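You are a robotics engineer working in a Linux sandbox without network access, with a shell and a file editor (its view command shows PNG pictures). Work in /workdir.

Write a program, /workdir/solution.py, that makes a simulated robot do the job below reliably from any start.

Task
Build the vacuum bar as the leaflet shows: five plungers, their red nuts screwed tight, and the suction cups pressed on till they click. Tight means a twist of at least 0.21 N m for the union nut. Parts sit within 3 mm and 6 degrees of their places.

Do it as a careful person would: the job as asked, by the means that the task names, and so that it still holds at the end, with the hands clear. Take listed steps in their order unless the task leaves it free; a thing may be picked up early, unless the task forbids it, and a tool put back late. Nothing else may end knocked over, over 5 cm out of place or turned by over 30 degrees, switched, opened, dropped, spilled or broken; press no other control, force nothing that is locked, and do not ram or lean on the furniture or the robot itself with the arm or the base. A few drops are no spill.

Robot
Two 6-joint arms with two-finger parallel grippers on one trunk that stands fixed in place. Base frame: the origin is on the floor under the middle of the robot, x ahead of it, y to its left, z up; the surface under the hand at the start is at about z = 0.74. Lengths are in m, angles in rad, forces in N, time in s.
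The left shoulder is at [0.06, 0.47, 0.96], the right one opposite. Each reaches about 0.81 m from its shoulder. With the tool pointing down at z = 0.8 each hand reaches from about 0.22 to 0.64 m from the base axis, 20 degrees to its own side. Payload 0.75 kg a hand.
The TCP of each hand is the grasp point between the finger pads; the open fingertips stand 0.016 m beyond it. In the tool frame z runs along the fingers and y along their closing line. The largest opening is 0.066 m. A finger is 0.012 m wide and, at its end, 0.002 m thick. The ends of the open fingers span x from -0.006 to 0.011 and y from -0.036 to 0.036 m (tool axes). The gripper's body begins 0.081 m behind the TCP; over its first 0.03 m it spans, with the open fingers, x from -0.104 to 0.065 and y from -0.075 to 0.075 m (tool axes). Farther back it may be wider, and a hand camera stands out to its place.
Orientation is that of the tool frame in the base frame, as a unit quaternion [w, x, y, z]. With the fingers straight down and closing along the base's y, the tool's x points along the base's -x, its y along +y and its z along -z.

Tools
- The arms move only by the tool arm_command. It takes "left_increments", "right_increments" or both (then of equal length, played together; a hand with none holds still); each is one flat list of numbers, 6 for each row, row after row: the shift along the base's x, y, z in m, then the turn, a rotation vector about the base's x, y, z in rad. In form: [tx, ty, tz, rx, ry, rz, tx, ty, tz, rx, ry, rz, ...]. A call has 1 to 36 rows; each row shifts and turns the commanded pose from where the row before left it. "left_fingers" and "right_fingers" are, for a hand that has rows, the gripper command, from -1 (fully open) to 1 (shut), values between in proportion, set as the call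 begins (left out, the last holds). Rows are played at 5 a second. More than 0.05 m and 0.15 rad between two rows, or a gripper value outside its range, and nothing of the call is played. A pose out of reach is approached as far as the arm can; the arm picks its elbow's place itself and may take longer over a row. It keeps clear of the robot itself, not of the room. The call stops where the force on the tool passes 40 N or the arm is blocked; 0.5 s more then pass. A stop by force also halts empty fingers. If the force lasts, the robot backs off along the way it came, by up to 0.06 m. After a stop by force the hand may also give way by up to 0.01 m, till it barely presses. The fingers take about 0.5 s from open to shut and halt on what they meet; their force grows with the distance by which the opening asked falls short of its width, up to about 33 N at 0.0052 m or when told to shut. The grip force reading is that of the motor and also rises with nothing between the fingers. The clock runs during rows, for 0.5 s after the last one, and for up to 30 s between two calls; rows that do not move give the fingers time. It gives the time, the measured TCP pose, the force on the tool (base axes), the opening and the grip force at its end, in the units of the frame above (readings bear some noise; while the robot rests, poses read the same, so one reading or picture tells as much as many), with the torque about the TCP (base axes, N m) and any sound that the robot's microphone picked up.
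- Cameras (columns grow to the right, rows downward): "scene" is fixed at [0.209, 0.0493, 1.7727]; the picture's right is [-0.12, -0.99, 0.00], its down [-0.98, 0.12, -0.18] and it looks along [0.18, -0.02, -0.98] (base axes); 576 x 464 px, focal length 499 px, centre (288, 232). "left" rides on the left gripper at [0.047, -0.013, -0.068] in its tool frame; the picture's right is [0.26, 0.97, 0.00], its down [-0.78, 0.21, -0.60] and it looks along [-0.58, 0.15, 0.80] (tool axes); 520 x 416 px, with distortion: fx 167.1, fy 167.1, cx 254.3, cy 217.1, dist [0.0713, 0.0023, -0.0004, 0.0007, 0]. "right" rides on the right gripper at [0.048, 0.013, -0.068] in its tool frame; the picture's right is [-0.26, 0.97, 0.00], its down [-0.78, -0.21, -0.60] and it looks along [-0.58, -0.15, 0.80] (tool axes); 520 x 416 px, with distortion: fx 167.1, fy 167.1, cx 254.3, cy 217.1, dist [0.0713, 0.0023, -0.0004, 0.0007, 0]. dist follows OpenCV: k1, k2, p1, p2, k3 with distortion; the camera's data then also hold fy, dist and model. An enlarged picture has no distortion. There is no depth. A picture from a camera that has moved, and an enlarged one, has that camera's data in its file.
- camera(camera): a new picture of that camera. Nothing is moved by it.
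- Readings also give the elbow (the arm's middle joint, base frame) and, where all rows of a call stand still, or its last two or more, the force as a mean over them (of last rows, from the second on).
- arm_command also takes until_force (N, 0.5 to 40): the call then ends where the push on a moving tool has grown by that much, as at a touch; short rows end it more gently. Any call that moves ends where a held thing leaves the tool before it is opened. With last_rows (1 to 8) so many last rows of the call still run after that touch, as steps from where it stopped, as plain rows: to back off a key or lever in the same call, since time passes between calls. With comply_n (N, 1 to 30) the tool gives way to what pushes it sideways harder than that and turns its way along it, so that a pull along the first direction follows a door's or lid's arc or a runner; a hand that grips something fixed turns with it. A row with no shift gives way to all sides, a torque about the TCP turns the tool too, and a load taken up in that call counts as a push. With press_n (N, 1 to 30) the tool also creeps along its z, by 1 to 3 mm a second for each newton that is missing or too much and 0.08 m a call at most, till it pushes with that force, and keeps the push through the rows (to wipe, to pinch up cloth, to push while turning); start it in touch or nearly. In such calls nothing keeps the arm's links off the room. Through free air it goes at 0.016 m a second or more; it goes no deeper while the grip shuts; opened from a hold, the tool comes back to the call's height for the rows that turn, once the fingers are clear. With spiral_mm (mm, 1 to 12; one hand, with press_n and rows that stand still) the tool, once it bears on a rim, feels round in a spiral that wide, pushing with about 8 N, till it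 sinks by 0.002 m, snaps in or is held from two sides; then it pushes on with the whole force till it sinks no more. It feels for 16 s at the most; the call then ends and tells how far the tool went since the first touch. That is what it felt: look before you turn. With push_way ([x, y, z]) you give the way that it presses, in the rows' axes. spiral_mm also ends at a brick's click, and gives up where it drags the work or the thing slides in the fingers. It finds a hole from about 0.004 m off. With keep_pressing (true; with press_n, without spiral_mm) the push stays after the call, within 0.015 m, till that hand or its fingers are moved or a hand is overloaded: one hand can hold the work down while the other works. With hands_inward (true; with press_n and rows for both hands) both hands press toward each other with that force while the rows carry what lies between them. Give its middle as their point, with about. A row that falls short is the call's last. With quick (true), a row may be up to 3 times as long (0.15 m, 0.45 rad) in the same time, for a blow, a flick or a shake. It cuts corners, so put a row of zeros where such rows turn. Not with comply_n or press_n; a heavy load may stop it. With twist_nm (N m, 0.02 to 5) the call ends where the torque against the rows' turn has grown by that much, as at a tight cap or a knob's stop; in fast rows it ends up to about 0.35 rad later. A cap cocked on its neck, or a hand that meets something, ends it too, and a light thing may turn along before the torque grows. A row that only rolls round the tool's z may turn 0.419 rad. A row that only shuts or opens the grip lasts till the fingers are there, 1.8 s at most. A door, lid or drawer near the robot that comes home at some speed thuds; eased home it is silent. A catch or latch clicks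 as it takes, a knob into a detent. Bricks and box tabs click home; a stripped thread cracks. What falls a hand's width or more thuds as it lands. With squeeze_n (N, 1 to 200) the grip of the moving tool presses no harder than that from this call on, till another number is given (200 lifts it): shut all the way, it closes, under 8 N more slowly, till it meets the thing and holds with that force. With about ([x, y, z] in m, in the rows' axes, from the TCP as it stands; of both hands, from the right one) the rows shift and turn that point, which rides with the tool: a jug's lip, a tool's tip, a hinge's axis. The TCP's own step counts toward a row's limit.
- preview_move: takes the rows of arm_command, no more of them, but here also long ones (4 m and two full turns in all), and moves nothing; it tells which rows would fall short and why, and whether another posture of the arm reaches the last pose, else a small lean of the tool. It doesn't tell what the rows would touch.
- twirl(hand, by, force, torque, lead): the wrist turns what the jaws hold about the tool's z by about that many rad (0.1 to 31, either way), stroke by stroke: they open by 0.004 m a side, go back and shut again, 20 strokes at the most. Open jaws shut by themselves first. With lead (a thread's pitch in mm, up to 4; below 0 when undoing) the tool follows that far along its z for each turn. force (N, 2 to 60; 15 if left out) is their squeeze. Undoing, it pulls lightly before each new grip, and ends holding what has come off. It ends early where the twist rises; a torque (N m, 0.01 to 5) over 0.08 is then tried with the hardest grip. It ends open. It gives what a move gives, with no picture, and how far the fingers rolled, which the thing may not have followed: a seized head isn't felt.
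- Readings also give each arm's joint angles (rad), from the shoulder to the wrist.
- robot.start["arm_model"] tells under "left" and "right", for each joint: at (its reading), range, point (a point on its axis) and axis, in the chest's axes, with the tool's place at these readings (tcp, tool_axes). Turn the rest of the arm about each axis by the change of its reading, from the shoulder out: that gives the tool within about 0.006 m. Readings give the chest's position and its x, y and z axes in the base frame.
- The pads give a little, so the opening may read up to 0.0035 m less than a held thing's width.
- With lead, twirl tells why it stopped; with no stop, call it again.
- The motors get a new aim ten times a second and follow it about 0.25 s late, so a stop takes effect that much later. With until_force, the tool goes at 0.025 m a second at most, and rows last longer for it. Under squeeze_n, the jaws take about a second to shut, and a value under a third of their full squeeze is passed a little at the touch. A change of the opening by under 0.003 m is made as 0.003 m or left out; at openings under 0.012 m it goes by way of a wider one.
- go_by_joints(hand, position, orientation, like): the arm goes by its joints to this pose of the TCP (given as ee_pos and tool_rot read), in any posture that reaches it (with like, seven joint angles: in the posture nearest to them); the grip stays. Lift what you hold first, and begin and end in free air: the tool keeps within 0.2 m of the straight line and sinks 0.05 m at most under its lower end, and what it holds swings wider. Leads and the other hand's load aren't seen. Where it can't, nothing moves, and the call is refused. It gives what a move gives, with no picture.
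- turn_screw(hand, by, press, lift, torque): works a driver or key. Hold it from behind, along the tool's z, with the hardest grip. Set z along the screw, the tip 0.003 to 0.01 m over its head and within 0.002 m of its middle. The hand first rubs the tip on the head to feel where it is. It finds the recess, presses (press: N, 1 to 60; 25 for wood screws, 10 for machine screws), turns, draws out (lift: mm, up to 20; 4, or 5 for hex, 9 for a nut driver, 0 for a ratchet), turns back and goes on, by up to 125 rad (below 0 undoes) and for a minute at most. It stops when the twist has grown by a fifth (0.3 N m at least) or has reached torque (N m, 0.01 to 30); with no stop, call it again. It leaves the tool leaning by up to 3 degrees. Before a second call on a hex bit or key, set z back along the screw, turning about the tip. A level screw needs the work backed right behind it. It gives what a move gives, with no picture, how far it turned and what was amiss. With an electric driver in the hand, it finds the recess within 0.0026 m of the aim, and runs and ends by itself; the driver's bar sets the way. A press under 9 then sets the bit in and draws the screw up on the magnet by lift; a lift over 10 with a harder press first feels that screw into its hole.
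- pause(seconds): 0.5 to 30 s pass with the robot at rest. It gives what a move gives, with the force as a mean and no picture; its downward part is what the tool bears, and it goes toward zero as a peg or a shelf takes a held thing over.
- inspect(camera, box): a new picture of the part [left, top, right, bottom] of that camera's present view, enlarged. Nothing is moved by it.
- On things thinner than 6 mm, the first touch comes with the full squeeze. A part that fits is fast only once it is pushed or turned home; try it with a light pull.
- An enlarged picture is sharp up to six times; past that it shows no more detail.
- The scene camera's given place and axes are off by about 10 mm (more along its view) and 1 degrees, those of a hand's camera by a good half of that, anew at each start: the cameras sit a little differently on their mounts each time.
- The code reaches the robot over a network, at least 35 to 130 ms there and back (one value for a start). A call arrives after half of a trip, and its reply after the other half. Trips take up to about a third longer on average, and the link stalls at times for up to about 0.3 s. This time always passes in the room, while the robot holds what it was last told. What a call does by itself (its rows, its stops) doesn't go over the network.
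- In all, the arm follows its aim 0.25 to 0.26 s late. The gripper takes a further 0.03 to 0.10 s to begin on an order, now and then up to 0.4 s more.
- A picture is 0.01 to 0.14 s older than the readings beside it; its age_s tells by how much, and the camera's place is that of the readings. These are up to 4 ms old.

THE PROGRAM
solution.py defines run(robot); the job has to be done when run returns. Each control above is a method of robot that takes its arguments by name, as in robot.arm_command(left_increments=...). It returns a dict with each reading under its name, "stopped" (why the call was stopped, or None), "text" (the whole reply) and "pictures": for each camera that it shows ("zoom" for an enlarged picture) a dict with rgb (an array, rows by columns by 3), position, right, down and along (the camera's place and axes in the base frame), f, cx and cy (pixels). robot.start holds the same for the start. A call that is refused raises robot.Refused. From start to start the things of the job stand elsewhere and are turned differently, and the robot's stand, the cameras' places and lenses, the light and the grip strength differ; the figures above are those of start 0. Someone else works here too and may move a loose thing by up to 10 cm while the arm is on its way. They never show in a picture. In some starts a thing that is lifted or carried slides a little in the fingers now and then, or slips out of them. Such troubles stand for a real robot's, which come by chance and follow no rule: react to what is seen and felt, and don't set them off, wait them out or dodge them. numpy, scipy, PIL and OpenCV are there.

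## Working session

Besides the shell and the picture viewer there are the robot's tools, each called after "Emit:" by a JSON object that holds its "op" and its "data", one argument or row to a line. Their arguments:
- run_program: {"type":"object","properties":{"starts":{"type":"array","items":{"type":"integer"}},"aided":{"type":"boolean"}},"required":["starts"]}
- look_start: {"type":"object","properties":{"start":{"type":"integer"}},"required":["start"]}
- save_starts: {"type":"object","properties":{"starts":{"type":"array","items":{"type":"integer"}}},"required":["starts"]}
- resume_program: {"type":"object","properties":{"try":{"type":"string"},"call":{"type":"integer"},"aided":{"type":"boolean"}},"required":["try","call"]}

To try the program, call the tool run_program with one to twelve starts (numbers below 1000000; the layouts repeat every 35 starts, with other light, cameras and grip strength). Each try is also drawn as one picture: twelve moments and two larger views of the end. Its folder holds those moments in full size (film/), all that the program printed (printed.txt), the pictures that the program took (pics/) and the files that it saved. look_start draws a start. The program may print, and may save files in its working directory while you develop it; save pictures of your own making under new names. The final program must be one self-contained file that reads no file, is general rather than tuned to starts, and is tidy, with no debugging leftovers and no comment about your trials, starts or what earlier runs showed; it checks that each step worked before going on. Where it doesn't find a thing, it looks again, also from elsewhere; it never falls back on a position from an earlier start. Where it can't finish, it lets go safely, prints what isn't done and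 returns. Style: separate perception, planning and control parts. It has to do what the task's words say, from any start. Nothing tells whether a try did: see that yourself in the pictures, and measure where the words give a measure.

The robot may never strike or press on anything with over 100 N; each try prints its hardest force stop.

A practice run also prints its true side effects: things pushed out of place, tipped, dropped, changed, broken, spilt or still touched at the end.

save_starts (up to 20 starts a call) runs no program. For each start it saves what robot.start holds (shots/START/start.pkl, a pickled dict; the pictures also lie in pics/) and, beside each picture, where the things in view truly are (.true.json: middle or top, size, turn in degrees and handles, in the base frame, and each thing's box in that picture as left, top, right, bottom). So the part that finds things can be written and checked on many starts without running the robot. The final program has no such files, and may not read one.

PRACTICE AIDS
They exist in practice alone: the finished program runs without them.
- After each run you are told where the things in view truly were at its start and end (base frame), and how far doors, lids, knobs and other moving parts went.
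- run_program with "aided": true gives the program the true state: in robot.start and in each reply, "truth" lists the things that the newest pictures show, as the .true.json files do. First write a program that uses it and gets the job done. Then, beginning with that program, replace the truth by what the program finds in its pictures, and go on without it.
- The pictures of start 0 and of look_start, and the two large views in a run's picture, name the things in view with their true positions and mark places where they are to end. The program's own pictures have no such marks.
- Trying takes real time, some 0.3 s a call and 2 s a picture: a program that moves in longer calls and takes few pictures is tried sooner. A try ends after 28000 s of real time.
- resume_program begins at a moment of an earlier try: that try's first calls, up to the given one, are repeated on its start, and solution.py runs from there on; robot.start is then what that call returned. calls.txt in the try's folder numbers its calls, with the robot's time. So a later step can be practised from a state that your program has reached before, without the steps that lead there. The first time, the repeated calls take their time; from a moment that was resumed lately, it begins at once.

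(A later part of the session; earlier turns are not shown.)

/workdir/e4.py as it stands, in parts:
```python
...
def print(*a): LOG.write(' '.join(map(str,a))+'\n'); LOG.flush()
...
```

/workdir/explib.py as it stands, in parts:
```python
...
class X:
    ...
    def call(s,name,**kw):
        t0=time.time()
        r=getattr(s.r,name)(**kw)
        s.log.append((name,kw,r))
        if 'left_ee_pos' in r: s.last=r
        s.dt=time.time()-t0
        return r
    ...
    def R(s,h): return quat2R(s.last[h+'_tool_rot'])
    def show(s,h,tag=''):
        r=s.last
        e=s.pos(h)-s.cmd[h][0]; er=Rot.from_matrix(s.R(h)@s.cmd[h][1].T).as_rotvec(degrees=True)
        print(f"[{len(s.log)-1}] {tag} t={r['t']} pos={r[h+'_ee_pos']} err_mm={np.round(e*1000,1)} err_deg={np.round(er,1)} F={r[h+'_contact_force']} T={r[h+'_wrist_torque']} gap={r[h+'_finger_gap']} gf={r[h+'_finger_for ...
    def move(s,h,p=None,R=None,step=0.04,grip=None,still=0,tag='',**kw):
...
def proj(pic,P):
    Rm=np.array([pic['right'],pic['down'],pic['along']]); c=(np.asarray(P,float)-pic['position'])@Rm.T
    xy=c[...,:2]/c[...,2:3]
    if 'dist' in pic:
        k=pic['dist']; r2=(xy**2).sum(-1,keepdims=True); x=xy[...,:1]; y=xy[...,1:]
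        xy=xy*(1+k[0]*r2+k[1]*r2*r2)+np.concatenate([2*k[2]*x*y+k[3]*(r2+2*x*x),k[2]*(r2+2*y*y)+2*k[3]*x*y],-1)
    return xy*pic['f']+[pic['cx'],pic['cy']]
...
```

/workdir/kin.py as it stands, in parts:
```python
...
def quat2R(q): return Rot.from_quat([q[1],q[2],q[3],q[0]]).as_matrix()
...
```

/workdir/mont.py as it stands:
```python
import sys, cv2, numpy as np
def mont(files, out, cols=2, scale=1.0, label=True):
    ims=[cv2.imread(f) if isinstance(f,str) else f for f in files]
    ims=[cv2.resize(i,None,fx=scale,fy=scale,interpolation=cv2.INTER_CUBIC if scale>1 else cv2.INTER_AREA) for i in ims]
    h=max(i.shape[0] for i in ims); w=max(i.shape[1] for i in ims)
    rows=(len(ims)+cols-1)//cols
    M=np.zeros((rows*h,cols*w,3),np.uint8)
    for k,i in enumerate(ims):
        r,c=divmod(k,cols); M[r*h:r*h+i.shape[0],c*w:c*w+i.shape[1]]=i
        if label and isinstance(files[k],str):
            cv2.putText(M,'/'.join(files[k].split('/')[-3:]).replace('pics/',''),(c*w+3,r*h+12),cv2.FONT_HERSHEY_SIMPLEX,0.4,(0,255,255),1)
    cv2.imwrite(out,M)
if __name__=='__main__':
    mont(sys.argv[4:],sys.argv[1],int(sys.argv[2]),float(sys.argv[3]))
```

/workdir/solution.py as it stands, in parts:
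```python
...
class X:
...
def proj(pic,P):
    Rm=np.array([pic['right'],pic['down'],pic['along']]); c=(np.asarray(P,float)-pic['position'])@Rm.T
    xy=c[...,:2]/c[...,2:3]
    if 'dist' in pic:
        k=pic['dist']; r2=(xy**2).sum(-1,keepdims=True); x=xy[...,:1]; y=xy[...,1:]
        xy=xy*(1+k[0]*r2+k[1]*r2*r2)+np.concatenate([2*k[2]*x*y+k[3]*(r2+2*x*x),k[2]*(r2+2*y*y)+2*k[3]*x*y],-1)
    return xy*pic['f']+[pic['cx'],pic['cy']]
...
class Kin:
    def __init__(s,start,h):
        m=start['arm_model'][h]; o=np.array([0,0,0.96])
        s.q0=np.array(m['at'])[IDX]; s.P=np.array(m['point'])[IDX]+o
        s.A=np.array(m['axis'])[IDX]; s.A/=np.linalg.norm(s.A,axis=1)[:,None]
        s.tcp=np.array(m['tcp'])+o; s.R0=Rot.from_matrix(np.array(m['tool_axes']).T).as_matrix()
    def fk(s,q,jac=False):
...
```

Emit:
{"op": "run_program", "data": {
  "starts": [4]
}}

```text
start 4: the program ran to its end; ended at 33 s after 43 calls; force stops 0; side effects: none; picture: runs/006_start4/film.png
truly, at the start (base frame, m): vacuum bar middle [0.488, -0.022, 0.773], turned -90.0 degrees; spring plunger middle [0.406, -0.003, 0.769], turned 136.0 degrees; spring plunger middle [0.304, 0.105, 0.769], turned 0.0 degrees; spring plunger middle [0.318, 0.033, 0.769], turned -178.0 degrees; spring plunger middle [0.351, -0.075, 0.769], turned 41.0 degrees; spring plunger middle [0.608, 0.107, 0.769], turned 75.0 degrees; union nut middle [0.329, 0.328, 0.747], turned 59.0 degrees; suction cup middle [0.601, -0.16, 0.752], turned 6.0 degrees; union nut middle [0.618, 0.028, 0.747], turned 32.0 degrees; suction cup middle [0.309, -0.255, 0.752], turned 72.0 degrees; union nut middle [0.595, -0.108, 0.747], turned -80.0 degrees; suction cup middle [0.551, -0.244,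 0.752], turned -144.0 degrees; union nut middle [0.386, 0.123, 0.747], turned -48.0 degrees; suction cup middle [0.305, -0.193, 0.752], turned -157.0 degrees; union nut middle [0.37, -0.129, 0.747], turned -101.0 degrees; suction cup middle [0.465, -0.321, 0.752], turned 169.0 degrees
truly, at the end (base frame, m): vacuum bar middle [0.488, -0.022, 0.773], turned -90.0 degrees; spring plunger middle [0.406, -0.003, 0.769], turned 136.0 degrees; spring plunger middle [0.304, 0.105, 0.769], turned 0.0 degrees; spring plunger middle [0.318, 0.033, 0.769], turned -178.0 degrees; spring plunger middle [0.351, -0.075, 0.769], turned 41.0 degrees; spring plunger middle [0.608, 0.107, 0.769], turned 75.0 degrees; union nut middle [0.329, 0.328, 0.747], turned 59.0 degrees; suction cup middle [0.601, -0.16, 0.752], turned 6.0 degrees; union nut middle [0.618, 0.028, 0.747], turned 32.0 degrees; suction cup middle [0.309, -0.255, 0.752], turned 72.0 degrees; union nut middle [0.595, -0.108, 0.747], turned -80.0 degrees; suction cup middle [0.551, -0.244, 0.752], turned -144.0 degrees; union nut middle [0.386, 0.123, 0.747], turned -48.0 degrees; suction cup middle [0.305, -0.193, 0.752], turned -157.0 degrees; union nut middle [0.37, -0.129, 0.747], turned -101.0 degrees; plunger holder middle [0.468, 0.253, 0.748], turned -90.0 degrees
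```

```bash
cd /workdir; R=$(ls -d runs/* | tail -1); F=($(ls $R/pics/*zoom.png)); python3 mont.py tmp/a.png 4 0.9 ${F[@]:8:7} ${F[0]}
```

```text
(no output)
```

View /workdir/tmp/a.png

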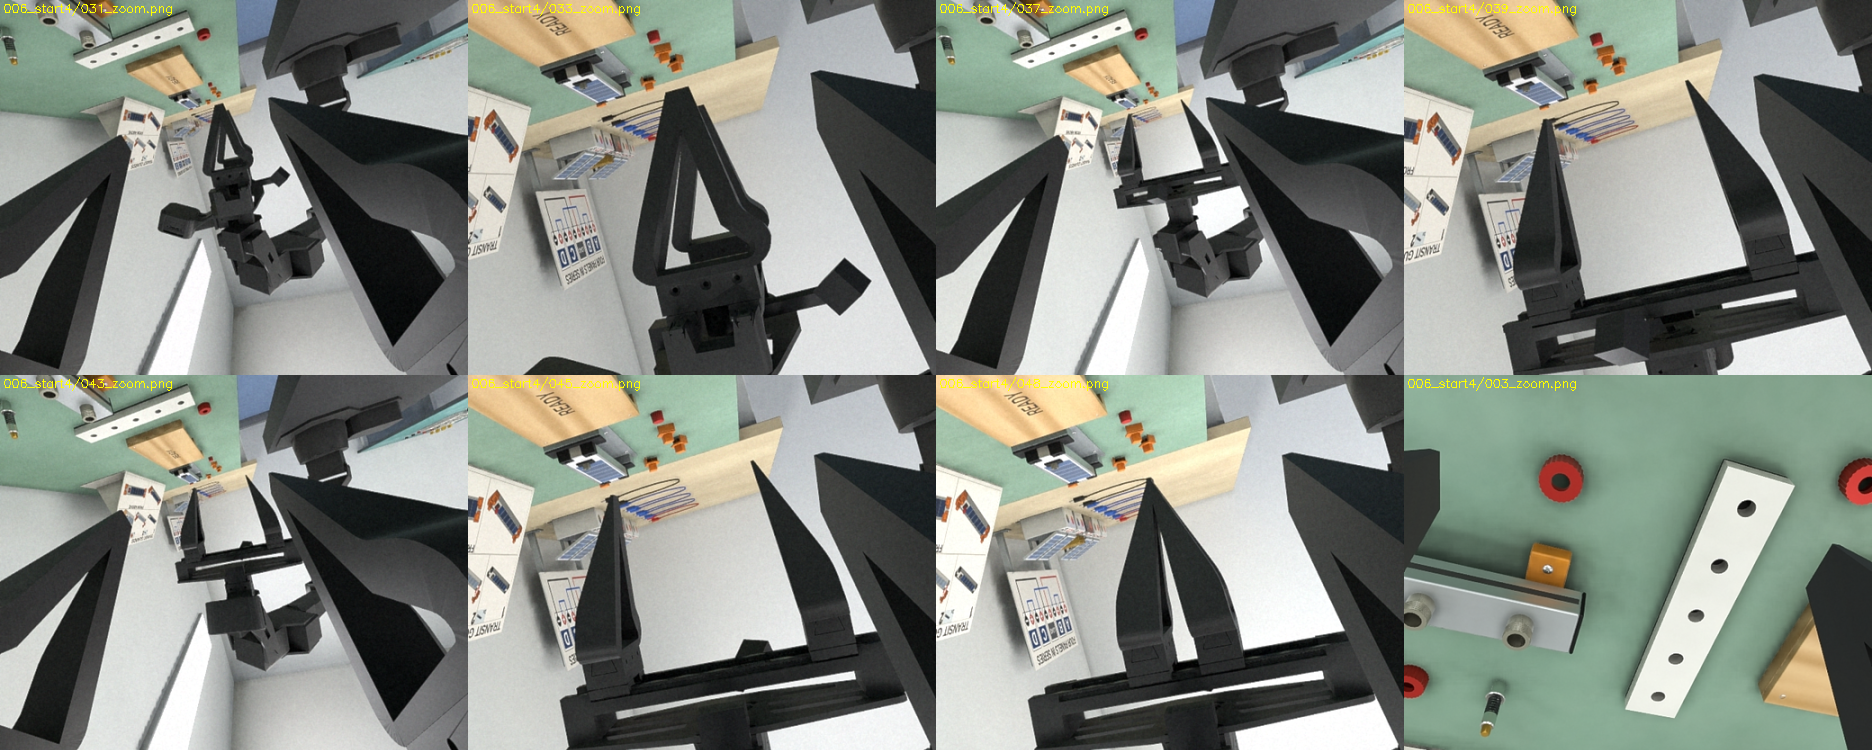

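```bash
cd /workdir; cat > an_hand.py <<'EOF'
import pickle,numpy as np,cv2
from kin import *
from explib import proj
L=pickle.load(open('runs/006_start4/log.pkl','rb'))
Z=[]
for n,kw,r in L:
    if 'left_ee_pos' in r: last=r
    if n=='inspect': Z.append((r['pictures']['zoom'],last))
ims=[]
s=2.6
for k,ax,off in ((8,0,0.0),(12,1,0.0),(9,0,-0.034)):
    pic,r=Z[k]; p=np.array(r['left_ee_pos']); R=quat2R(r['left_tool_rot'])
    ss=s if k!=9 else 5.5; W=(130 if ax==0 else 100) if k!=9 else 50; H=(270,40) if k!=9 else (105,40)
    a=np.arange(-W,W,1/ss); z=np.arange(-H[0],H[1],1/ss); A,Zz=np.meshgrid(a,z)
    P=np.zeros(A.shape+(3,)); P[...,ax]=A/1000; P[...,2]=Zz/1000; P[...,1-ax]=off
    uv=(proj(pic,P@R.T+p)-.5).astype(np.float32)
    im=cv2.remap(pic['rgb'][...,::-1],uv[...,0],uv[...,1],cv2.INTER_CUBIC); im=(255*(im/255.)**0.6).astype(np.uint8).copy()
    st=20 if k!=9 else 10
    for v in range(-280,140,st):
        cv2.line(im,(int((v+W)*ss),0),(int((v+W)*ss),2000),(0,0,255) if v==0 else (255,160,0),1); cv2.line(im,(0,int((v+H[0])*ss)),(2000,int((v+H[0])*ss)),(0,0,255) if v==0 else (255,160,0),1)
        cv2.putText(im,str(v),(int((v+W)*ss)+2,12),0,0.4,(0,0,255)); cv2.putText(im,str(v),(2,int((v+H[0])*ss)-2),0,0.4,(0,0,255))
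    ims.append(im)
H=max(i.shape[0] for i in ims)
cv2.imwrite('tmp/a.png',np.hstack([np.pad(i,((0,H-i.shape[0]),(0,0),(0,0))) for i in ims]))
from mont import mont
mont([(255*(z[0]['rgb'][...,::-1]/255.)**0.7).astype(np.uint8) for z in [Z[0],Z[2],Z[3],Z[4],Z[6],Z[7]]],'tmp/b.png',3,1.0)
print([(z[1]['left_finger_gap'],z[1]['right_finger_gap']) for z in Z[:8]])
EOF
python3 an_hand.py
```

```text
[(0.0659, 0.0659), (0.0429, 0.0659), (0.0199, 0.0659), (0.0, 0.0659), (0.0, 0.0659), (0.0, 0.0429), (0.0, 0.0199), (0.0, 0.0)]
```

View /workdir/tmp/a.png

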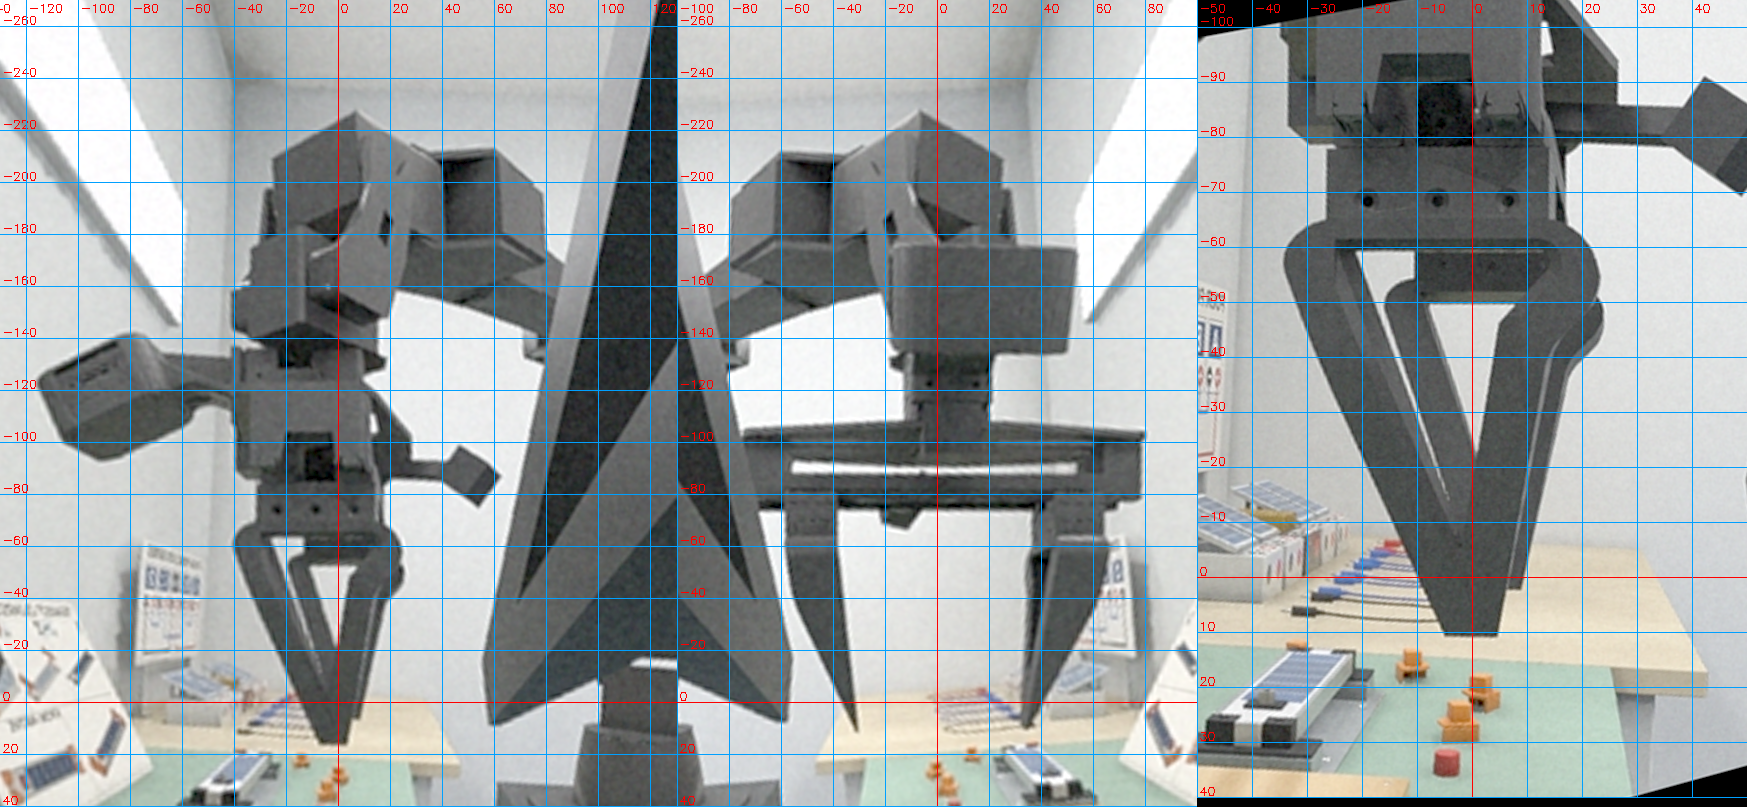

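View /workdir/tmp/b.png

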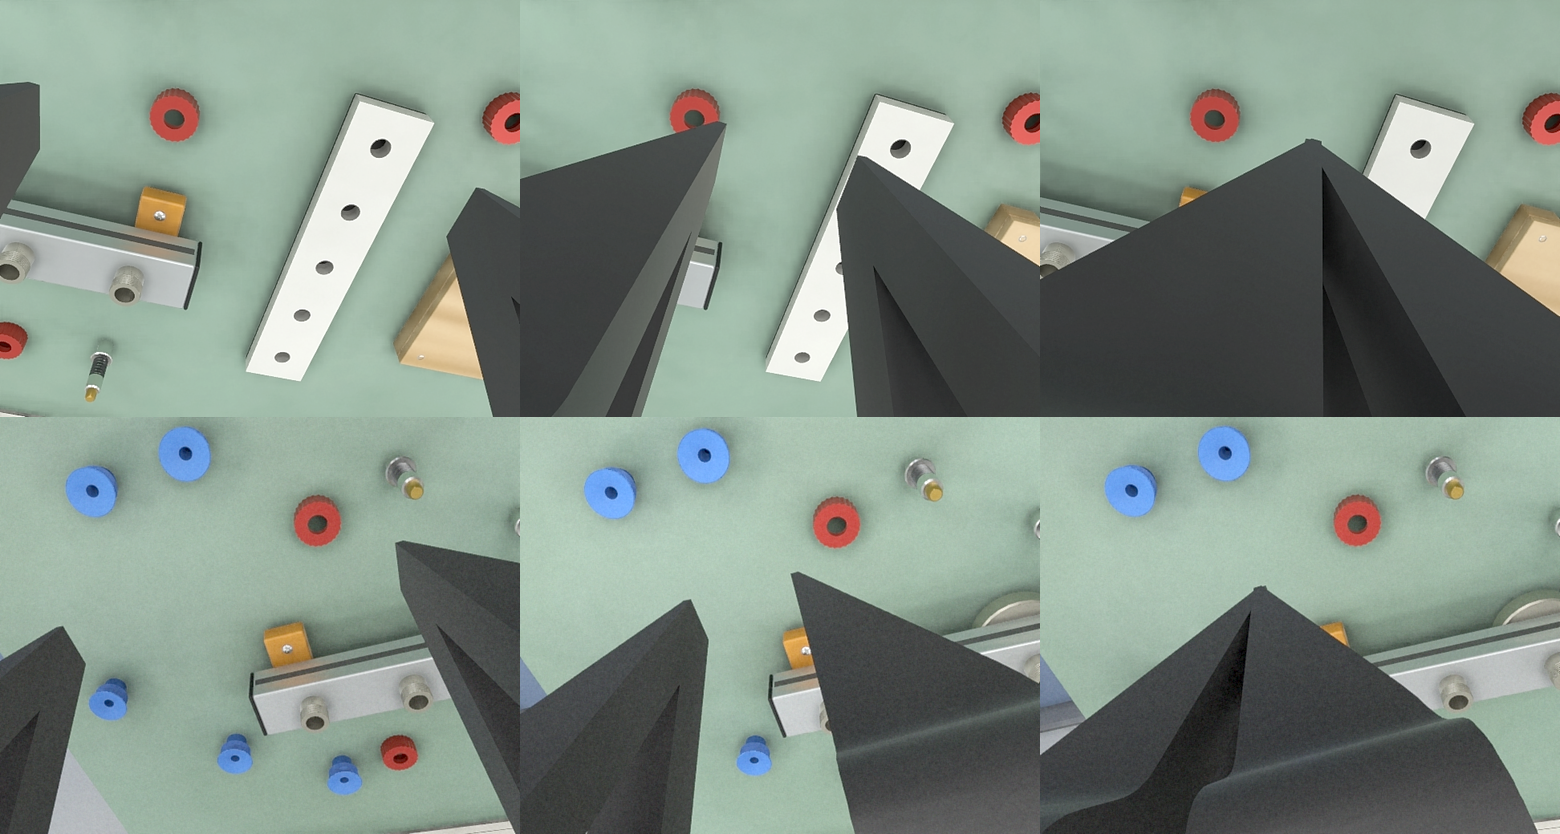

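```bash
cd /workdir
mkdir -p src; cat > src/a_base.py <<'EOF'
"""Builds the vacuum bar: five plungers, five union nuts, five suction cups.

Parts of this file: geometry, perception, estimation, planning, control, job.
Lengths are in metres and angles in radians unless a name says otherwise.
"""
import itertools

import cv2
import numpy as np
from scipy.spatial.transform import Rotation

MM = 0.001
DEG = np.pi / 180
UP = np.array([0.0, 0.0, 1.0])
HANDS = ("left", "right")
TABLE_Z = 0.74
SOCKET_FOOT_Z = TABLE_Z + 50 * MM
SOCKET_PITCH = 70 * MM
MAX_GAP = 66 * MM


# ======================================================================
# Geometry
# ======================================================================

def unit(v):
    v = np.asarray(v, float)
    return v / np.maximum(np.linalg.norm(v, axis=-1, keepdims=True), 1e-12)


def length(v):
    return float(np.linalg.norm(v))


def cross(a, b):
    return np.array([a[1] * b[2] - a[2] * b[1], a[2] * b[0] - a[0] * b[2], a[0] * b[1] - a[1] * b[0]])


def rot(vector):
    """Rotation matrix of a rotation vector."""
    return cv2.Rodrigues(np.asarray(vector, float))[0]


def rotvec(matrix):
    return Rotation.from_matrix(matrix).as_rotvec()


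def rot_between(a, b):
    """The smallest rotation that takes direction a to direction b."""
    axis = cross(a, b)
    return rot(unit(axis) * np.arctan2(length(axis), np.dot(a, b)))


def angle_between(a, b):
    return float(np.arctan2(length(cross(a, b)), np.dot(a, b)))


def wrap(angle):
    return (angle + np.pi) % (2 * np.pi) - np.pi


def heading(azimuth):
    return np.array([np.cos(azimuth), np.sin(azimuth), 0.0])


def across(axis):
    """Two unit vectors at right angles to the axis and to each other."""
    first = unit(cross(axis, np.eye(3)[np.argmin(np.abs(axis))]))
    return first, cross(axis, first)


class Pose:
    """A rigid placement: position p and axes R (as columns)."""

    def __init__(self, p, R):
        self.p, self.R = np.asarray(p, float), np.asarray(R, float)

    def __matmul__(self, other):
        return Pose(self.p + self.R @ other.p, self.R @ other.R)

    def inverse(self):
        return Pose(-self.R.T @ self.p, self.R.T)

    def out(self, points):
        """Points given in this frame, in the outer frame."""
        return np.asarray(points) @ self.R.T + self.p

    def into(self, points):
        """Points given in the outer frame, in this frame."""
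        return (np.asarray(points) - self.p) @ self.R

    def shifted(self, step):
        return Pose(self.p + step, self.R)

    def turned(self, vector, about):
        turn = rot(vector)
        return Pose(about + turn @ (self.p - about), turn @ self.R)

    def nudged(self, change):
        """Shifted by change[:3] and turned by change[3:], both in its own axes."""
        return self @ Pose(change[:3], rot(change[3:]))

    def step_to(self, other):
        return np.r_[other.p - self.p, rotvec(other.R @ self.R.T)]

    def toward(self, other, share):
        step = self.step_to(other) * share
        return Pose(self.p + step[:3], rot(step[3:]) @ self.R)


EOF
cat > src/b_view.py <<'EOF'
# ======================================================================
# Perception: pictures and edges
# ======================================================================

class View:
    """One picture with its camera. Pixel coordinates are array indices."""

    def __init__(self, picture):
        self.rgb = np.asarray(picture["rgb"], np.uint8)
        self.size = np.array(self.rgb.shape[1::-1])
        self.f = float(picture["f"])
        self.centre = np.array([picture["cx"], picture["cy"]], float) - 0.5
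        self.dist = np.asarray(picture.get("dist", np.zeros(5)), float)
        axes = np.array([picture["right"], picture["down"], picture["along"]]).T
        self.read_pose = Pose(picture["position"], Rotation.from_matrix(axes).as_matrix())
        self.smooth = cv2.GaussianBlur(self.rgb.astype(np.float32), (0, 0), 0.9)
        self.tone = 2 * np.sqrt(100 * (self.smooth + 8))  # evens out edges in light and shade

    def project(self, points):
        """Pixels of points that are given in the camera's frame."""
        points = np.asarray(points, float)
        xy = points[..., :2] / np.maximum(points[..., 2:], 1e-4)
        if self.dist.any():
            k1, k2, p1, p2 = self.dist[:4]
            x, y = xy[..., :1], xy[..., 1:]
            r2 = np.minimum(x * x + y * y, 9.0)
            skew = [2 * p1 * x * y + p2 * (r2 + 2 * x * x), p1 * (r2 + 2 * y * y) + 2 * p2 * x * y]
            xy = xy * (1 + k1 * r2 + k2 * r2 * r2) + np.concatenate(skew, -1)
        return xy * self.f + self.centre

    def ray(self, pixel):
        """Unit ray through a pixel, in the camera's frame."""
        xy = (np.asarray(pixel, float) - self.centre) / self.f
        if self.dist.any():
            xy = cv2.undistortPoints(xy.reshape(1, 1, 2), np.eye(3), self.dist).ravel()
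        return unit(np.r_[xy, 1.0])

    def contains(self, pixels, margin=2):
        return np.all((pixels >= margin) & (pixels <= self.size - 1 - margin), axis=-1)

    @staticmethod
    def sample(image, pixels):
        grid = np.asarray(pixels, np.float32)
        grid = grid.reshape(len(grid), -1, 2)
        values = cv2.remap(image, grid, None, cv2.INTER_LINEAR, borderMode=cv2.BORDER_REPLICATE)
        return values.reshape(np.shape(pixels)[:-1] + image.shape[2:])

    def edges(self, pixels, normals, reach, rising=False):
        """Offset along each normal to the nearest clear edge, and that edge's strength."""
        steps = np.arange(-reach - 1.0, reach + 1.01, 0.5)
        colours = self.sample(self.tone, pixels[:, None] + steps[:, None] * normals[:, None])
        change = colours[:, 2:] - colours[:, :-2]
        slope = np.maximum(change.sum(-1), 0) / 3 ** 0.5 if rising else np.linalg.norm(change, axis=-1)
        before, here, after = slope[:, :-2], slope[:, 1:-1], slope[:, 2:]
        peaks = (here >= before) & (here > after)
        merit = peaks * np.sqrt(here) * np.exp(-(steps[2:-2] / reach) ** 2)
        best = np.arange(len(pixels)), merit.argmax(1)
        bend = np.minimum(before[best] - 2 * here[best] + after[best], -1e-6)
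        offset = steps[2:-2][best[1]] + 0.25 * np.clip((before[best] - after[best]) / bend, -1, 1)
        return offset, here[best] * peaks[best]


def robust_weights(residuals, scale):
    return 1 / (1 + (residuals / scale) ** 2) ** 2


EOF
cat > an_finger.py <<'EOF'
exec(open('src/a_base.py').read()); exec(open('src/b_view.py').read())
import pickle
from scipy.optimize import least_squares
np.set_printoptions(precision=2,suppress=True,linewidth=200)
def mount(st,h):
    m=st['arm_model'][h]; C=np.array(st['chest axes']).T
    tool=Pose(st[h+'_ee_pos'],Rotation.from_matrix(np.array(m['tool_axes']).T).as_matrix())
    return tool.inverse()@View(st['pictures'][h]).read_pose
def verts(m,gap,sg):
    x0,x1,s0,s1,yi,th,si,so=m; L=35
    V=[]
    for z,d in ((16,0),(16-L,L)):
        for x in (x0-s0*d,x1+s1*d):
            for y in (yi+si*d,yi+th+so*d): V.append([x,sg*(y+gap*500),z])
    return np.array(V)*MM
def outline(view,cam,m,gap):
    out=[]
    for sg in (-1,1):
        V=cam.into(verts(m,gap,sg)); xy=(V[:,:2]/V[:,2:]).astype(np.float32)
        idx=cv2.convexHull(xy,returnPoints=False).ravel()
        for i,j in zip(idx,np.roll(idx,-1)):
            if i>=4 and j>=4: continue
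            n=14 if max(i,j)>=4 else (6 if abs(i-j)==2 else 2)
            for t in (np.arange(n)+.7)/(n+.4): out.append((sg,i,j,t))
    return np.array(out)
def pts(cam,m,gap,O,dt=0):
    V={s:verts(m,gap,s) for s in (-1,1)}; V=np.where(O[:,0,None,None]<0,V[-1],V[1]); k=np.arange(len(O))
    t=O[:,3:]+dt; return cam.into(V[k,O[:,1].astype(int)]*(1-t)+V[k,O[:,2].astype(int)]*t)
def match(view,cam,m,gap,reach):
    O=outline(view,cam,m,gap); uv=view.project(pts(cam,m,gap,O)); tg=unit(view.project(pts(cam,m,gap,O,0.01))-uv); nr=np.c_[tg[:,1],-tg[:,0]]
    off,s=view.edges(uv,nr,reach,True); ok=view.contains(uv,3)&(s>6)
    if gap<0.01: ok&=~((O[:,1]%2==0)&(O[:,2]%2==0))
    return O[ok],(uv+off[:,None]*nr)[ok],nr[ok]
cams={}; views=[]
for s in range(20):
    st=pickle.load(open(f'shots/{s}/start.pkl','rb'))
    for h in HANDS:
        cams[(s,h)]=mount(st,h); views.append(((s,h),View(st['pictures'][h]),st[h+'_finger_gap']))
for h in HANDS: print(h,np.mean([c.p for k,c in cams.items() if k[1]==h],0)*1000,np.std([c.p for k,c in cams.items() if k[1]==h],0)*1000,np.mean([rotvec(c.R) for k,c in cams.items() if k[1]==h],0).round(4).tolist(),np.std([rotvec(c.R) for k,c in cams.items() if k[1]==h],0)*1000)
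L=pickle.load(open('runs/006_start4/log.pkl','rb')); n0=0
for n,kw,r in L:
    if 'left_ee_pos' in r: last=r
    if n=='inspect' and n0<8: n0+=1; views.append(((4,kw['camera']),View(r['pictures']['zoom']),last[kw['camera']+'_finger_gap']))
m=np.array([-2.5,7.5,0.4,0.33,0,1.5,0.09,0.42]); X={k:np.zeros(6) for k in cams}; sig=np.r_[[0.005]*3,[0.01]*3]
def res(x,m,k,v,gap,M):
    O,U,N=M; return ((v.project(pts(cams[k].nudged(x),m,gap,O))-U)*N).sum(1)
for it,reach in enumerate([22,16,10,6,4,3,2,2,2,2,2,2]):
    Hm=np.diag(1/np.array([2,2,.1,.1,1,1,.05,.1])**2)*0.01; gm=np.zeros(8); blocks={k:[np.diag(1/sig**2),-X[k]/sig**2,np.zeros((6,8))] for k in cams}; rr=[]
    for k,v,gap in views:
        if it<4 and v.f>200: continue
        rc=reach*(2 if v.f>200 else 1)
        M=match(v,cams[k].nudged(X[k]),m,gap,rc); r=res(X[k],m,k,v,gap,M); rr.append(np.median(abs(r)))
        Jx=np.array([(res(X[k]+e*1e-5,m,k,v,gap,M)-r)/1e-5 for e in np.eye(6)]).T; Jm=np.array([(res(X[k],m+e*1e-3,k,v,gap,M)-r)/1e-3 for e in np.eye(8)]).T
        w=robust_weights(r,rc*0.7)/(0.25*rc)**2
        b=blocks[k]; b[0]+=Jx.T*w@Jx; b[1]-=Jx.T*w@r; b[2]+=Jx.T*w@Jm; Hm+=Jm.T*w@Jm; gm-=Jm.T*w@r
    for b in blocks.values(): Hm-=b[2].T@np.linalg.solve(b[0],b[2]); gm-=b[2].T@np.linalg.solve(b[0],b[1])
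    dm=np.linalg.solve(Hm,gm)*(it>1); m=m+dm
    for k,b in blocks.items(): X[k]=X[k]+np.linalg.solve(b[0],b[1]-b[2]@dm)
    if it%3==2: print(it,m,np.median(rr).round(2),np.max(rr).round(2),np.round(rr[-8:],2))
print(m.round(3).tolist())
D={k:np.r_[cams[k].R@x[:3]*1000,np.degrees(cams[k].R@x[3:])] for k,x in X.items()}
for h in HANDS: A=np.array([d for k,d in D.items() if k[1]==h]); print(h,A.mean(0),A.std(0),abs(A).max(0))
for k in [(0,'right'),(4,'right'),(4,'left'),(12,'right')]: print(k,D[k])
EOF
python3 an_finger.py
```

```text
left [ 47.31 -12.48 -68.63] [0.57 0.63 0.14] [-0.5434, -0.4185, 1.2639] [0.87 0.92 0.7 ]
right [ 47.68  12.44 -67.88] [0.45 0.47 0.14] [-0.4479, -0.5824, 1.7588] [0.98 1.02 0.75]
2 [-0.73  8.74  0.33  0.22 -0.92  0.07  0.08  0.59] 1.68 2.46 [1.97 1.75 1.67 0.86 1.92 1.35 1.98 2.21]
5 [-1.82  8.11  0.34  0.2  -0.13  1.18  0.09  0.44] 0.18 1.66 [0.41 0.68 1.41 1.66 0.45 0.62 1.58 0.97]
8 [-1.88  8.    0.34  0.2   0.02  1.54  0.09  0.43] 0.13 3.0 [0.35 0.31 0.45 3.   0.36 0.25 0.31 2.05]
11 [-1.86  8.01  0.34  0.2   0.03  1.56  0.09  0.43] 0.12 3.4 [0.33 0.22 0.34 3.4  0.33 0.25 0.19 2.22]
[-1.861, 8.011, 0.345, 0.204, 0.028, 1.564, 0.092, 0.432]
left [ 0.74 -0.57 -1.68 -0.03 -0.14 -0.03] [4.06 4.   6.5  0.41 0.29 0.57] [ 7.44  8.25 17.07  0.91  0.69  1.64]
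right [-0.74  0.83 -1.25 -0.1   0.14  0.4 ] [5.51 3.28 4.97 0.34 0.38 0.76] [10.68  6.77 10.85  0.79  0.83  3.13]
(0, 'right') [ 3.8  -4.43 -7.69  0.18  0.11 -0.21]
(4, 'right') [ 3.94  6.62 -1.08 -0.55  0.75  0.63]
(4, 'left') [-7.06  0.46 17.07 -0.58  0.01  0.24]
(12, 'right') [-1.16  0.67  1.36 -0.14 -0.14 -0.09]
```

```bash
cd /workdir
cat > src/c_shapes.py <<'EOF'
# ======================================================================
# Perception: the round parts and their outlines
# ======================================================================

class Shape:
    """A body of revolution, given as (radius, height) corners in millimetres.

    Rims are the circles (radius, height) that show as edges; flanks are the
    stretches (radius, height, radius, height) that show against the background.
    """
    CELL = 0.1 * MM

    def __init__(self, name, corners, rims, flanks, mark):
        self.name = name
        self.rims = np.array(rims, float) * MM
        self.flanks = np.array(flanks, float) * MM
        self.mark = mark * MM  # height of the point that a picture tells best
        corners = np.array(corners, float) * MM
        self.radius, self.height = corners.max(0)
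        solid = np.zeros((int(self.height / self.CELL) + 21, int(self.radius / self.CELL) + 21), np.uint8)
        cv2.fillPoly(solid, [np.round(corners / self.CELL + [0, 10]).astype(np.int32)], 1)
        self.solid = cv2.erode(solid, np.ones((7, 7), np.uint8)).astype(bool)

    def blocks(self, points, eye):
        """Which points the body hides from the eye (all in the body's frame)."""
        reach = np.arange(0.4, 60, 0.5)[:, None] * MM
        along = points[:, None] + reach * unit(eye - points)[:, None]
        row = np.clip(np.round(along[..., 2] / self.CELL + 10), 0, self.solid.shape[0] - 1).astype(int)
        column = np.minimum(np.hypot(along[..., 0], along[..., 1]) / self.CELL, self.solid.shape[1] - 1).astype(int)
        return self.solid[row, column].any(1)

    def outline(self, eye, spacing):
        """Points and tangents of the edges that the eye sees, in the body's frame."""
        points, tangents = [], []
        for radius, height in self.rims:
            turn = np.linspace(0, 2 * np.pi, int(2 * np.pi * radius / spacing) + 4, endpoint=False)
            points.append(np.c_[radius * np.cos(turn), radius * np.sin(turn), np.full(len(turn), height)])
            tangents.append(np.c_[-np.sin(turn), np.cos(turn), 0 * turn])
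        for r0, z0, r1, z1 in self.flanks:
            grazing = (r0 + (r1 - r0) / (z1 - z0) * (eye[2] - z0)) / max(np.hypot(eye[0], eye[1]), 1e-6)
            if abs(grazing) >= 1:
                continue
            count = int((z1 - z0) * np.hypot(eye[0], eye[1]) / length(eye) / spacing) + 1
            share = (np.arange(count)[:, None] + 0.5) / count
            for side in (-1, 1):
                outward = heading(np.arctan2(eye[1], eye[0]) + side * np.arccos(grazing))
                low, high = r0 * outward + z0 * UP, r1 * outward + z1 * UP
                points.append(low + share * (high - low))
                tangents.append(np.tile(unit(high - low), (count, 1)))
        points, tangents = np.vstack(points), np.vstack(tangents)
        seen = ~self.blocks(points, eye)
        return points[seen], tangents[seen]


class Body:
    """A shape at a place: the middle of its foot and the direction of its axis."""

    def __init__(self, shape, foot, axis=UP):
        self.shape, self.foot, self.axis = shape, np.asarray(foot, float), unit(axis)

    @classmethod
    def at_mark(cls, shape, mark, axis=UP):
        return cls(shape, mark - shape.mark * unit(axis), axis)

    def point(self, height):
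        return self.foot + height * self.axis

    @property
    def mark(self):
        return self.point(self.shape.mark)

    @property
    def frame(self):
        return Pose(self.foot, np.c_[np.transpose(across(self.axis)), self.axis])

    def seen_from(self, pose):
        return Body(self.shape, pose.into(self.foot), self.axis @ pose.R)

    def placed_by(self, pose):
        return Body(self.shape, pose.out(self.foot), pose.R @ self.axis)

    def hides(self, points):
        """Which points it hides from an eye at the origin."""
        frame = self.frame
        eye, local = frame.into(np.zeros(3)), frame.into(points)
        rays = unit(eye - local)
        skip = np.maximum(np.sum((self.shape.height / 2 * UP - local) * rays, 1) - 30 * MM, 0)
        return self.shape.blocks(local + skip[:, None] * rays, eye)


EOF
cat > src/d_dims.py <<'EOF'
PLUNGER = Shape(
    "plunger",
    corners=[(0, 0), (5, 0), (6, 1), (6, 16), (9, 16), (9, 18), (8.2, 19), (5.5, 19), (5.5, 38), (6, 38),
             (6, 49.3), (5.3, 50), (4, 50), (4, 57), (3, 58), (0, 58)],
    rims=[(6, 1), (9, 16.5), (9, 18), (6, 38), (6, 49.3), (4, 50), (4, 57)],
    flanks=[(6, 1, 6, 16), (6, 38, 6, 49.3), (4, 50, 4, 57)], mark=42)
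NUT = Shape(
    "nut",
    corners=[(10, 0), (14.7, 0), (14.7, 14), (6.5, 14), (6.5, 11), (10, 11)],
    rims=[(14.7, 0), (14.7, 14), (6.5, 14)],
    flanks=[(14.7, 0, 14.7, 14)], mark=12)
CUP = Shape(
    "cup",
    corners=[(0, 0), (9, 0), (9, 9), (13, 11), (9.5, 13.5), (13, 16), (9.5, 19), (15, 24.5), (15, 25), (4, 21), (0, 21)],
    rims=[(9, 0), (13, 11), (13, 16), (15, 24.7), (4, 21)],
    flanks=[(9, 0, 9, 9), (10, 19.5, 15, 24.5)], mark=20)
SOCKET = Shape(
    "socket",
    corners=[(6.5, 0), (10, 0), (10, 16), (6.5, 16)],
    rims=[(10, 0), (10, 16), (6.5, 16)],
    flanks=[(10, 0, 10, 16)], mark=14)


EOF
cat > src/e_fit.py <<'EOF'
class Outline:
    """The edges of a body (given in the camera's frame) as they fall in a view."""

    def __init__(self, view, body, hidden=None):
        frame = body.frame
        self.pixel_size = length(body.mark) / view.f
        points, tangents = body.shape.outline(frame.into(np.zeros(3)), max(1.5 * self.pixel_size, 0.7 * MM))
        points = frame.out(points)
        pixels = view.project(points)
        along = unit(view.project(points + 1e-4 * tangents @ frame.R.T) - pixels)
        keep = view.contains(pixels) & (points[:, 2] > 0.01)
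        if hidden is not None:
            keep &= ~hidden(points)
        self.share = keep.mean()
        self.points, self.pixels = points[keep], pixels[keep]
        self.normals = np.c_[along[:, 1], -along[:, 0]][keep]


class Fit:
    """A body fitted in the camera's frame, with the share of its outline that found an edge."""

    def __init__(self, body, score, share, information):
        self.body, self.score, self.share, self.information = body, score, share, information


def edge_response(view, pixels, normals, shifts, blur):
    """Mean strength of well-directed edges under an outline, for each of some shifts."""
    low = np.maximum(pixels.min(0) + shifts.min(0) - 4, 0).astype(int)
    high = np.minimum(pixels.max(0) + shifts.max(0) + 5, view.size).astype(int)
    patch = cv2.GaussianBlur(view.tone[low[1]:high[1], low[0]:high[0]], (0, 0), blur)
    gx, gy = (cv2.Sobel(patch, cv2.CV_32F, *order) * (1 + blur) / 8 for order in ((1, 0), (0, 1)))
    xx, yy, xy = (gx * gx).sum(-1), (gy * gy).sum(-1), (gx * gy).sum(-1)
    field = np.dstack([xx - yy, 2 * xy]) / (xx + yy + 12.0 ** 2)[..., None]
    doubled = np.c_[normals[:, 0] ** 2 - normals[:, 1] ** 2, 2 * normals[:, 0] * normals[:, 1]]
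    values = view.sample(field, pixels[None] + shifts[:, None] - low)
    return np.einsum("spk,pk->s", values, doubled) / len(pixels)


def search_body(view, body, reach, hidden=None):
    """Shifts a body across the line of sight, by up to reach, to where its outline meets edges."""
    outline = Outline(view, body, hidden)
    if len(outline.points) < 12:
        return body
    stride = max(1.0, 0.45 * MM / outline.pixel_size)
    count = min(int(reach / outline.pixel_size / stride) + 1, 40)
    shifts = np.mgrid[-count:count + 1, -count:count + 1].reshape(2, -1).T * stride
    shifts = shifts[np.hypot(*shifts.T) <= count * stride]
    thin = slice(None, None, len(outline.points) // 120 + 1)
    response = edge_response(view, outline.pixels[thin], outline.normals[thin], shifts, 0.6 * stride)
    ray = view.ray(view.project(body.mark) + shifts[response.argmax()])
    return Body.at_mark(body.shape, ray * body.mark[2] / ray[2], body.axis)


def fit_body(view, body, depth_spread, lean_spread=0.0, hidden=None, first_reach=0.9 * MM):
    """Draws a body's outline onto the edges of a view. None if too little of it shows."""
    shape, mark, axis = body.shape, body.mark, body.axis
    sight = unit(mark)
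    prior = np.zeros((6, 6))
    prior[:3, :3] = np.outer(sight, sight) / depth_spread ** 2 + np.eye(3) / 0.02 ** 2
    prior[3:, 3:] = np.eye(3) / max(lean_spread, 1e-5) ** 2
    for reach in np.r_[np.geomspace(first_reach, 0.35 * MM, 5), 0.35 * MM]:
        outline = Outline(view, Body.at_mark(shape, mark, axis), hidden)
        if len(outline.points) < 12:
            return None
        reach = max(reach / outline.pixel_size, 1.5)
        offset, strength = view.edges(outline.pixels, outline.normals, reach)
        pull = np.stack([np.sum((view.project(outline.points + 1e-5 * way) - outline.pixels) * outline.normals, 1)
                         for way in np.eye(3)], 1) / 1e-5
        slopes = np.c_[pull, np.cross(outline.points - mark, pull)]
        trust = strength ** 2 / (strength ** 2 + 5.0 ** 2)
        gone = np.r_[mark - body.mark, rotvec(rot_between(body.axis, axis))]
        step = np.zeros(6)
        for scale in (1.5, 0.8, 0.6):
            weights = trust * robust_weights(offset - slopes @ step, scale * reach) / (0.8 * reach) ** 2
            information = slopes.T * weights @ slopes
            step = np.linalg.solve(information + prior, slopes.T @ (weights * offset) - prior @ gone)
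        mark, axis = mark + step[:3], rot(step[3:]) @ axis
    score = np.mean(trust * robust_weights(offset - slopes @ step, 0.7 * reach))
    return Fit(Body.at_mark(shape, mark, axis), float(score), outline.share, information)


def finger_corners(gap, side, back=35):
    """Corners of a finger's last stretch (back millimetres long) in the tool's frame."""
    corners = [(x, side * (y + gap / 2 / MM), 16 - depth)
               for depth in (0, back)
               for x in (-1.86 - 0.345 * depth, 8.01 + 0.204 * depth)
               for y in (0.03 + 0.092 * depth, 1.59 + 0.432 * depth)]
    return np.array(corners) * MM


def finger_shadow(mount, gap):
    """A test for the points (camera's frame) that lie behind the fingers."""
    hulls = []
    for side in (-1, 1):
        corners = mount.into(finger_corners(gap, side, back=55))
        flat = corners[:, :2] / corners[:, 2:]
        hulls.append(flat[cv2.convexHull(flat.astype(np.float32), returnPoints=False).ravel()])

    def hidden(points):
        flat = points[:, :2] / np.maximum(points[:, 2:], 1e-4)
        result = np.zeros(len(points), bool)
        for hull in hulls:
            along = unit(np.roll(hull, -1, 0) - hull)
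            outside = (flat[:, None] - hull) * np.c_[along[:, 1], -along[:, 0]]
            result |= outside.sum(-1).max(1) < 0.006
        return result

    return hidden


def finger_outline(mount, gap):
    """Points and tangents along the outline of both fingertips, in the tool's frame."""
    points, tangents = [], []
    for side in (-1, 1):
        corners = finger_corners(gap, side)
        seen = mount.into(corners)
        hull = cv2.convexHull((seen[:, :2] / seen[:, 2:]).astype(np.float32), returnPoints=False).ravel()
        for first, second in zip(hull, np.roll(hull, -1)):
            if min(first, second) < 4:
                edge = corners[second] - corners[first]
                count = int(np.sqrt(length(edge) / MM) * 2.2)
                points += [corners[first] + edge * (k + 0.7) / (count + 0.4) for k in range(count)]
                tangents += [unit(edge)] * count
    return np.array(points), np.array(tangents)


def fit_mount(shots, nominal):
    """The camera's true place on the hand, from (view, opening) pairs that show the fingers.

    Returns the change from the nominal mount, its information matrix and a score.
    """
    change = np.zeros(6)
    prior = np.diag(1 / np.r_[[7 * MM] * 3, [0.5 * DEG] * 3] ** 2)
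    widest = min(view.f for view, _ in shots)
    for reach in (0.16, 0.12, 0.08, 0.05, 0.03, 0.02, 0.012, 0.008, 0.005, 0.005, 0.005):
        information, pull, scores = np.zeros((6, 6)), np.zeros(6), []
        mount = nominal.nudged(change)
        for view, gap in shots:
            if reach > 0.04 and view.f > widest:
                continue
            points, tangents = finger_outline(mount, gap)
            pixels = view.project(mount.into(points))
            along = unit(view.project(mount.into(points + 1e-4 * tangents)) - pixels)
            normals = np.c_[along[:, 1], -along[:, 0]]
            span = max(reach * view.f, 1.5)
            offset, strength = view.edges(pixels, normals, span, rising=True)
            dark = view.sample(view.smooth, pixels + (offset[:, None] - 2.5) * normals).max(-1) < 95
            inside = view.contains(pixels, 3)
            weights = inside * dark * (strength > 6) * robust_weights(offset, 0.8 * span)
            slopes = np.stack([np.sum((view.project(nominal.nudged(change + 1e-5 * way).into(points)) - pixels)
                                      * normals, 1) for way in np.eye(6)], 1) / 1e-5
            information += slopes.T * weights @ slopes / (0.3 * span) ** 2
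            pull += slopes.T @ (weights * offset) / (0.3 * span) ** 2
            scores.append(weights.sum() / max(inside.sum(), 1))
        change = change + np.linalg.solve(information + prior, pull - prior @ change)
    return change, information, min(scores)


EOF
cat > dev.py <<'EOF'
import glob,pickle,json,time
for f in sorted(glob.glob('/workdir/src/[a-y]_*.py')): exec(compile(open(f).read(),f,'exec'))
np.set_printoptions(precision=2,suppress=True,linewidth=200)
from mont import mont
def draw(view,bodies,hidden=None,crop=True,size=460,gain=0.75):
    px=[Outline(view,b,hidden).pixels for b in bodies]; A=np.vstack(px) if px else np.zeros((0,2))
    if crop and len(A): c=(A.min(0)+A.max(0))/2; r=(A.max(0)-A.min(0)).max()*0.6+6
    else: c=view.size/2; r=view.size.max()/2
    s=size/2/r; M=np.array([[s,0,size/2-s*c[0]],[0,s,size/2-s*c[1]]])
    im=cv2.warpAffine((255*(view.rgb[...,::-1]/255.)**gain).astype(np.uint8),M,(size,size),flags=cv2.INTER_CUBIC)
    for p in A*s+M[:,2]: cv2.circle(im,tuple(np.round(p*16).astype(int)),14,(255,0,255),-1,cv2.LINE_AA,4)
    return im
EOF
cat > an_dims.py <<'EOF'
exec(open('dev.py').read())
def zooms(run): return [View(r['pictures']['zoom']) for n,kw,r in pickle.load(open(f'runs/{run}/log.pkl','rb')) if n=='inspect']
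A=zooms('005_start0'); B=zooms('003_start0'); C=zooms('006_start4')
# view, shape, world foot, pixel of the mark (rough)
P=lambda x,y,z=.74:np.array([x,y,z])
cases=[(A[0],PLUNGER,P(.621,.224),(294,355)),(A[1],PLUNGER,P(.621,.224),(284,310)),(A[1],PLUNGER,P(.669,.234),(331,339)),(B[0],PLUNGER,P(.3,.062),(285,192)),(B[1],PLUNGER,P(.3,.062),(279,165)),
(A[2],SOCKET,P(.437,.155,.79),(311,318)),(A[3],SOCKET,P(.437,.155,.79),(293,273)),(B[2],SOCKET,P(.44,.085,.79),(259,202)),(B[3],SOCKET,P(.44,.085,.79),(274,156)),
(A[4],CUP,P(.535,-.317),(360,270)),(A[5],CUP,P(.535,-.317),(311,235)),(C[4],CUP,P(.465,-.321),(185,38)),(C[4],CUP,P(.465,-.321),(93,73)),
(A[6],NUT,P(.371,-.33),(376,250)),(A[7],NUT,P(.371,-.33),(319,226)),(C[0],NUT,P(.386,.123),(174,117)),(C[4],NUT,P(.37,-.129),(318,104))]
def init(v,sh,foot,px):
    b=Body(sh,foot).seen_from(v.read_pose)
    if v in C: d=(v.read_pose.p[2]-0.74-sh.mark)/-(v.read_pose.R@v.ray(px))[2]
    else: d=length(b.mark)
    return Body.at_mark(sh,v.ray(px)*d,b.axis)
if __name__=='__main__':
  ims=[]
  for v,sh,foot,px in cases:
    t=time.time(); b=search_body(v,init(v,sh,foot,px),0.004); f=fit_body(v,b,0.02,0.05,first_reach=0.0015); f=fit_body(v,f.body,0.02,0.05)
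    print(sh.name,'%.2f'%f.score,(f.body.placed_by(v.read_pose).foot-foot)*1000,np.degrees(f.body.placed_by(v.read_pose).axis[:2]),'%.2f s'%(time.time()-t))
    ims.append(draw(v,[f.body],size=380))
  mont([ims[i] for i in (0,1,3,4,5,7,8,9,11,13,15,16)],'tmp/a.png',4)
EOF
python3 an_dims.py
```

```text
plunger 0.26 [ 9.14  8.86 11.52] [-3.06  1.64] 0.05 s
plunger 0.27 [12.4   8.26 10.77] [-0.19  1.19] 0.05 s
plunger 0.43 [14.25  9.16 11.61] [0.04 1.49] 0.05 s
plunger 0.45 [0.9  7.39 2.52] [ 1.27 -0.42] 0.04 s
plunger 0.54 [2.   7.14 2.06] [ 2.3  -1.06] 0.04 s
socket 0.46 [ 3.76  8.97 12.18] [0.79 2.68] 0.03 s
socket 0.50 [ 2.37  8.84 12.63] [0.84 3.85] 0.03 s
socket 0.62 [ 1.26  5.27 -0.62] [ 4.74 -0.07] 0.03 s
socket 0.54 [2.14 5.34 0.37] [5.44 0.33] 0.03 s
cup 0.47 [11.97 10.47  1.91] [-1.12 -0.56] 0.06 s
cup 0.47 [12.81 10.48  1.66] [-1.38 -0.55] 0.05 s
cup 0.74 [-142.54  127.3    -1.83] [-3.94  1.21] 0.03 s
cup 0.67 [-136.1    64.74   -3.05] [-1.9 -0.5] 0.04 s
nut 0.68 [ 9.17 13.31  0.34] [-0.25 -1.  ] 0.05 s
nut 0.71 [10.17 13.29  0.01] [-0.37 -1.03] 0.03 s
nut 0.80 [ 6.13 -9.03 18.79] [-3.06  0.58] 0.03 s
nut 0.79 [15.78  2.6   0.62] [-3.08 -0.11] 0.03 s
```

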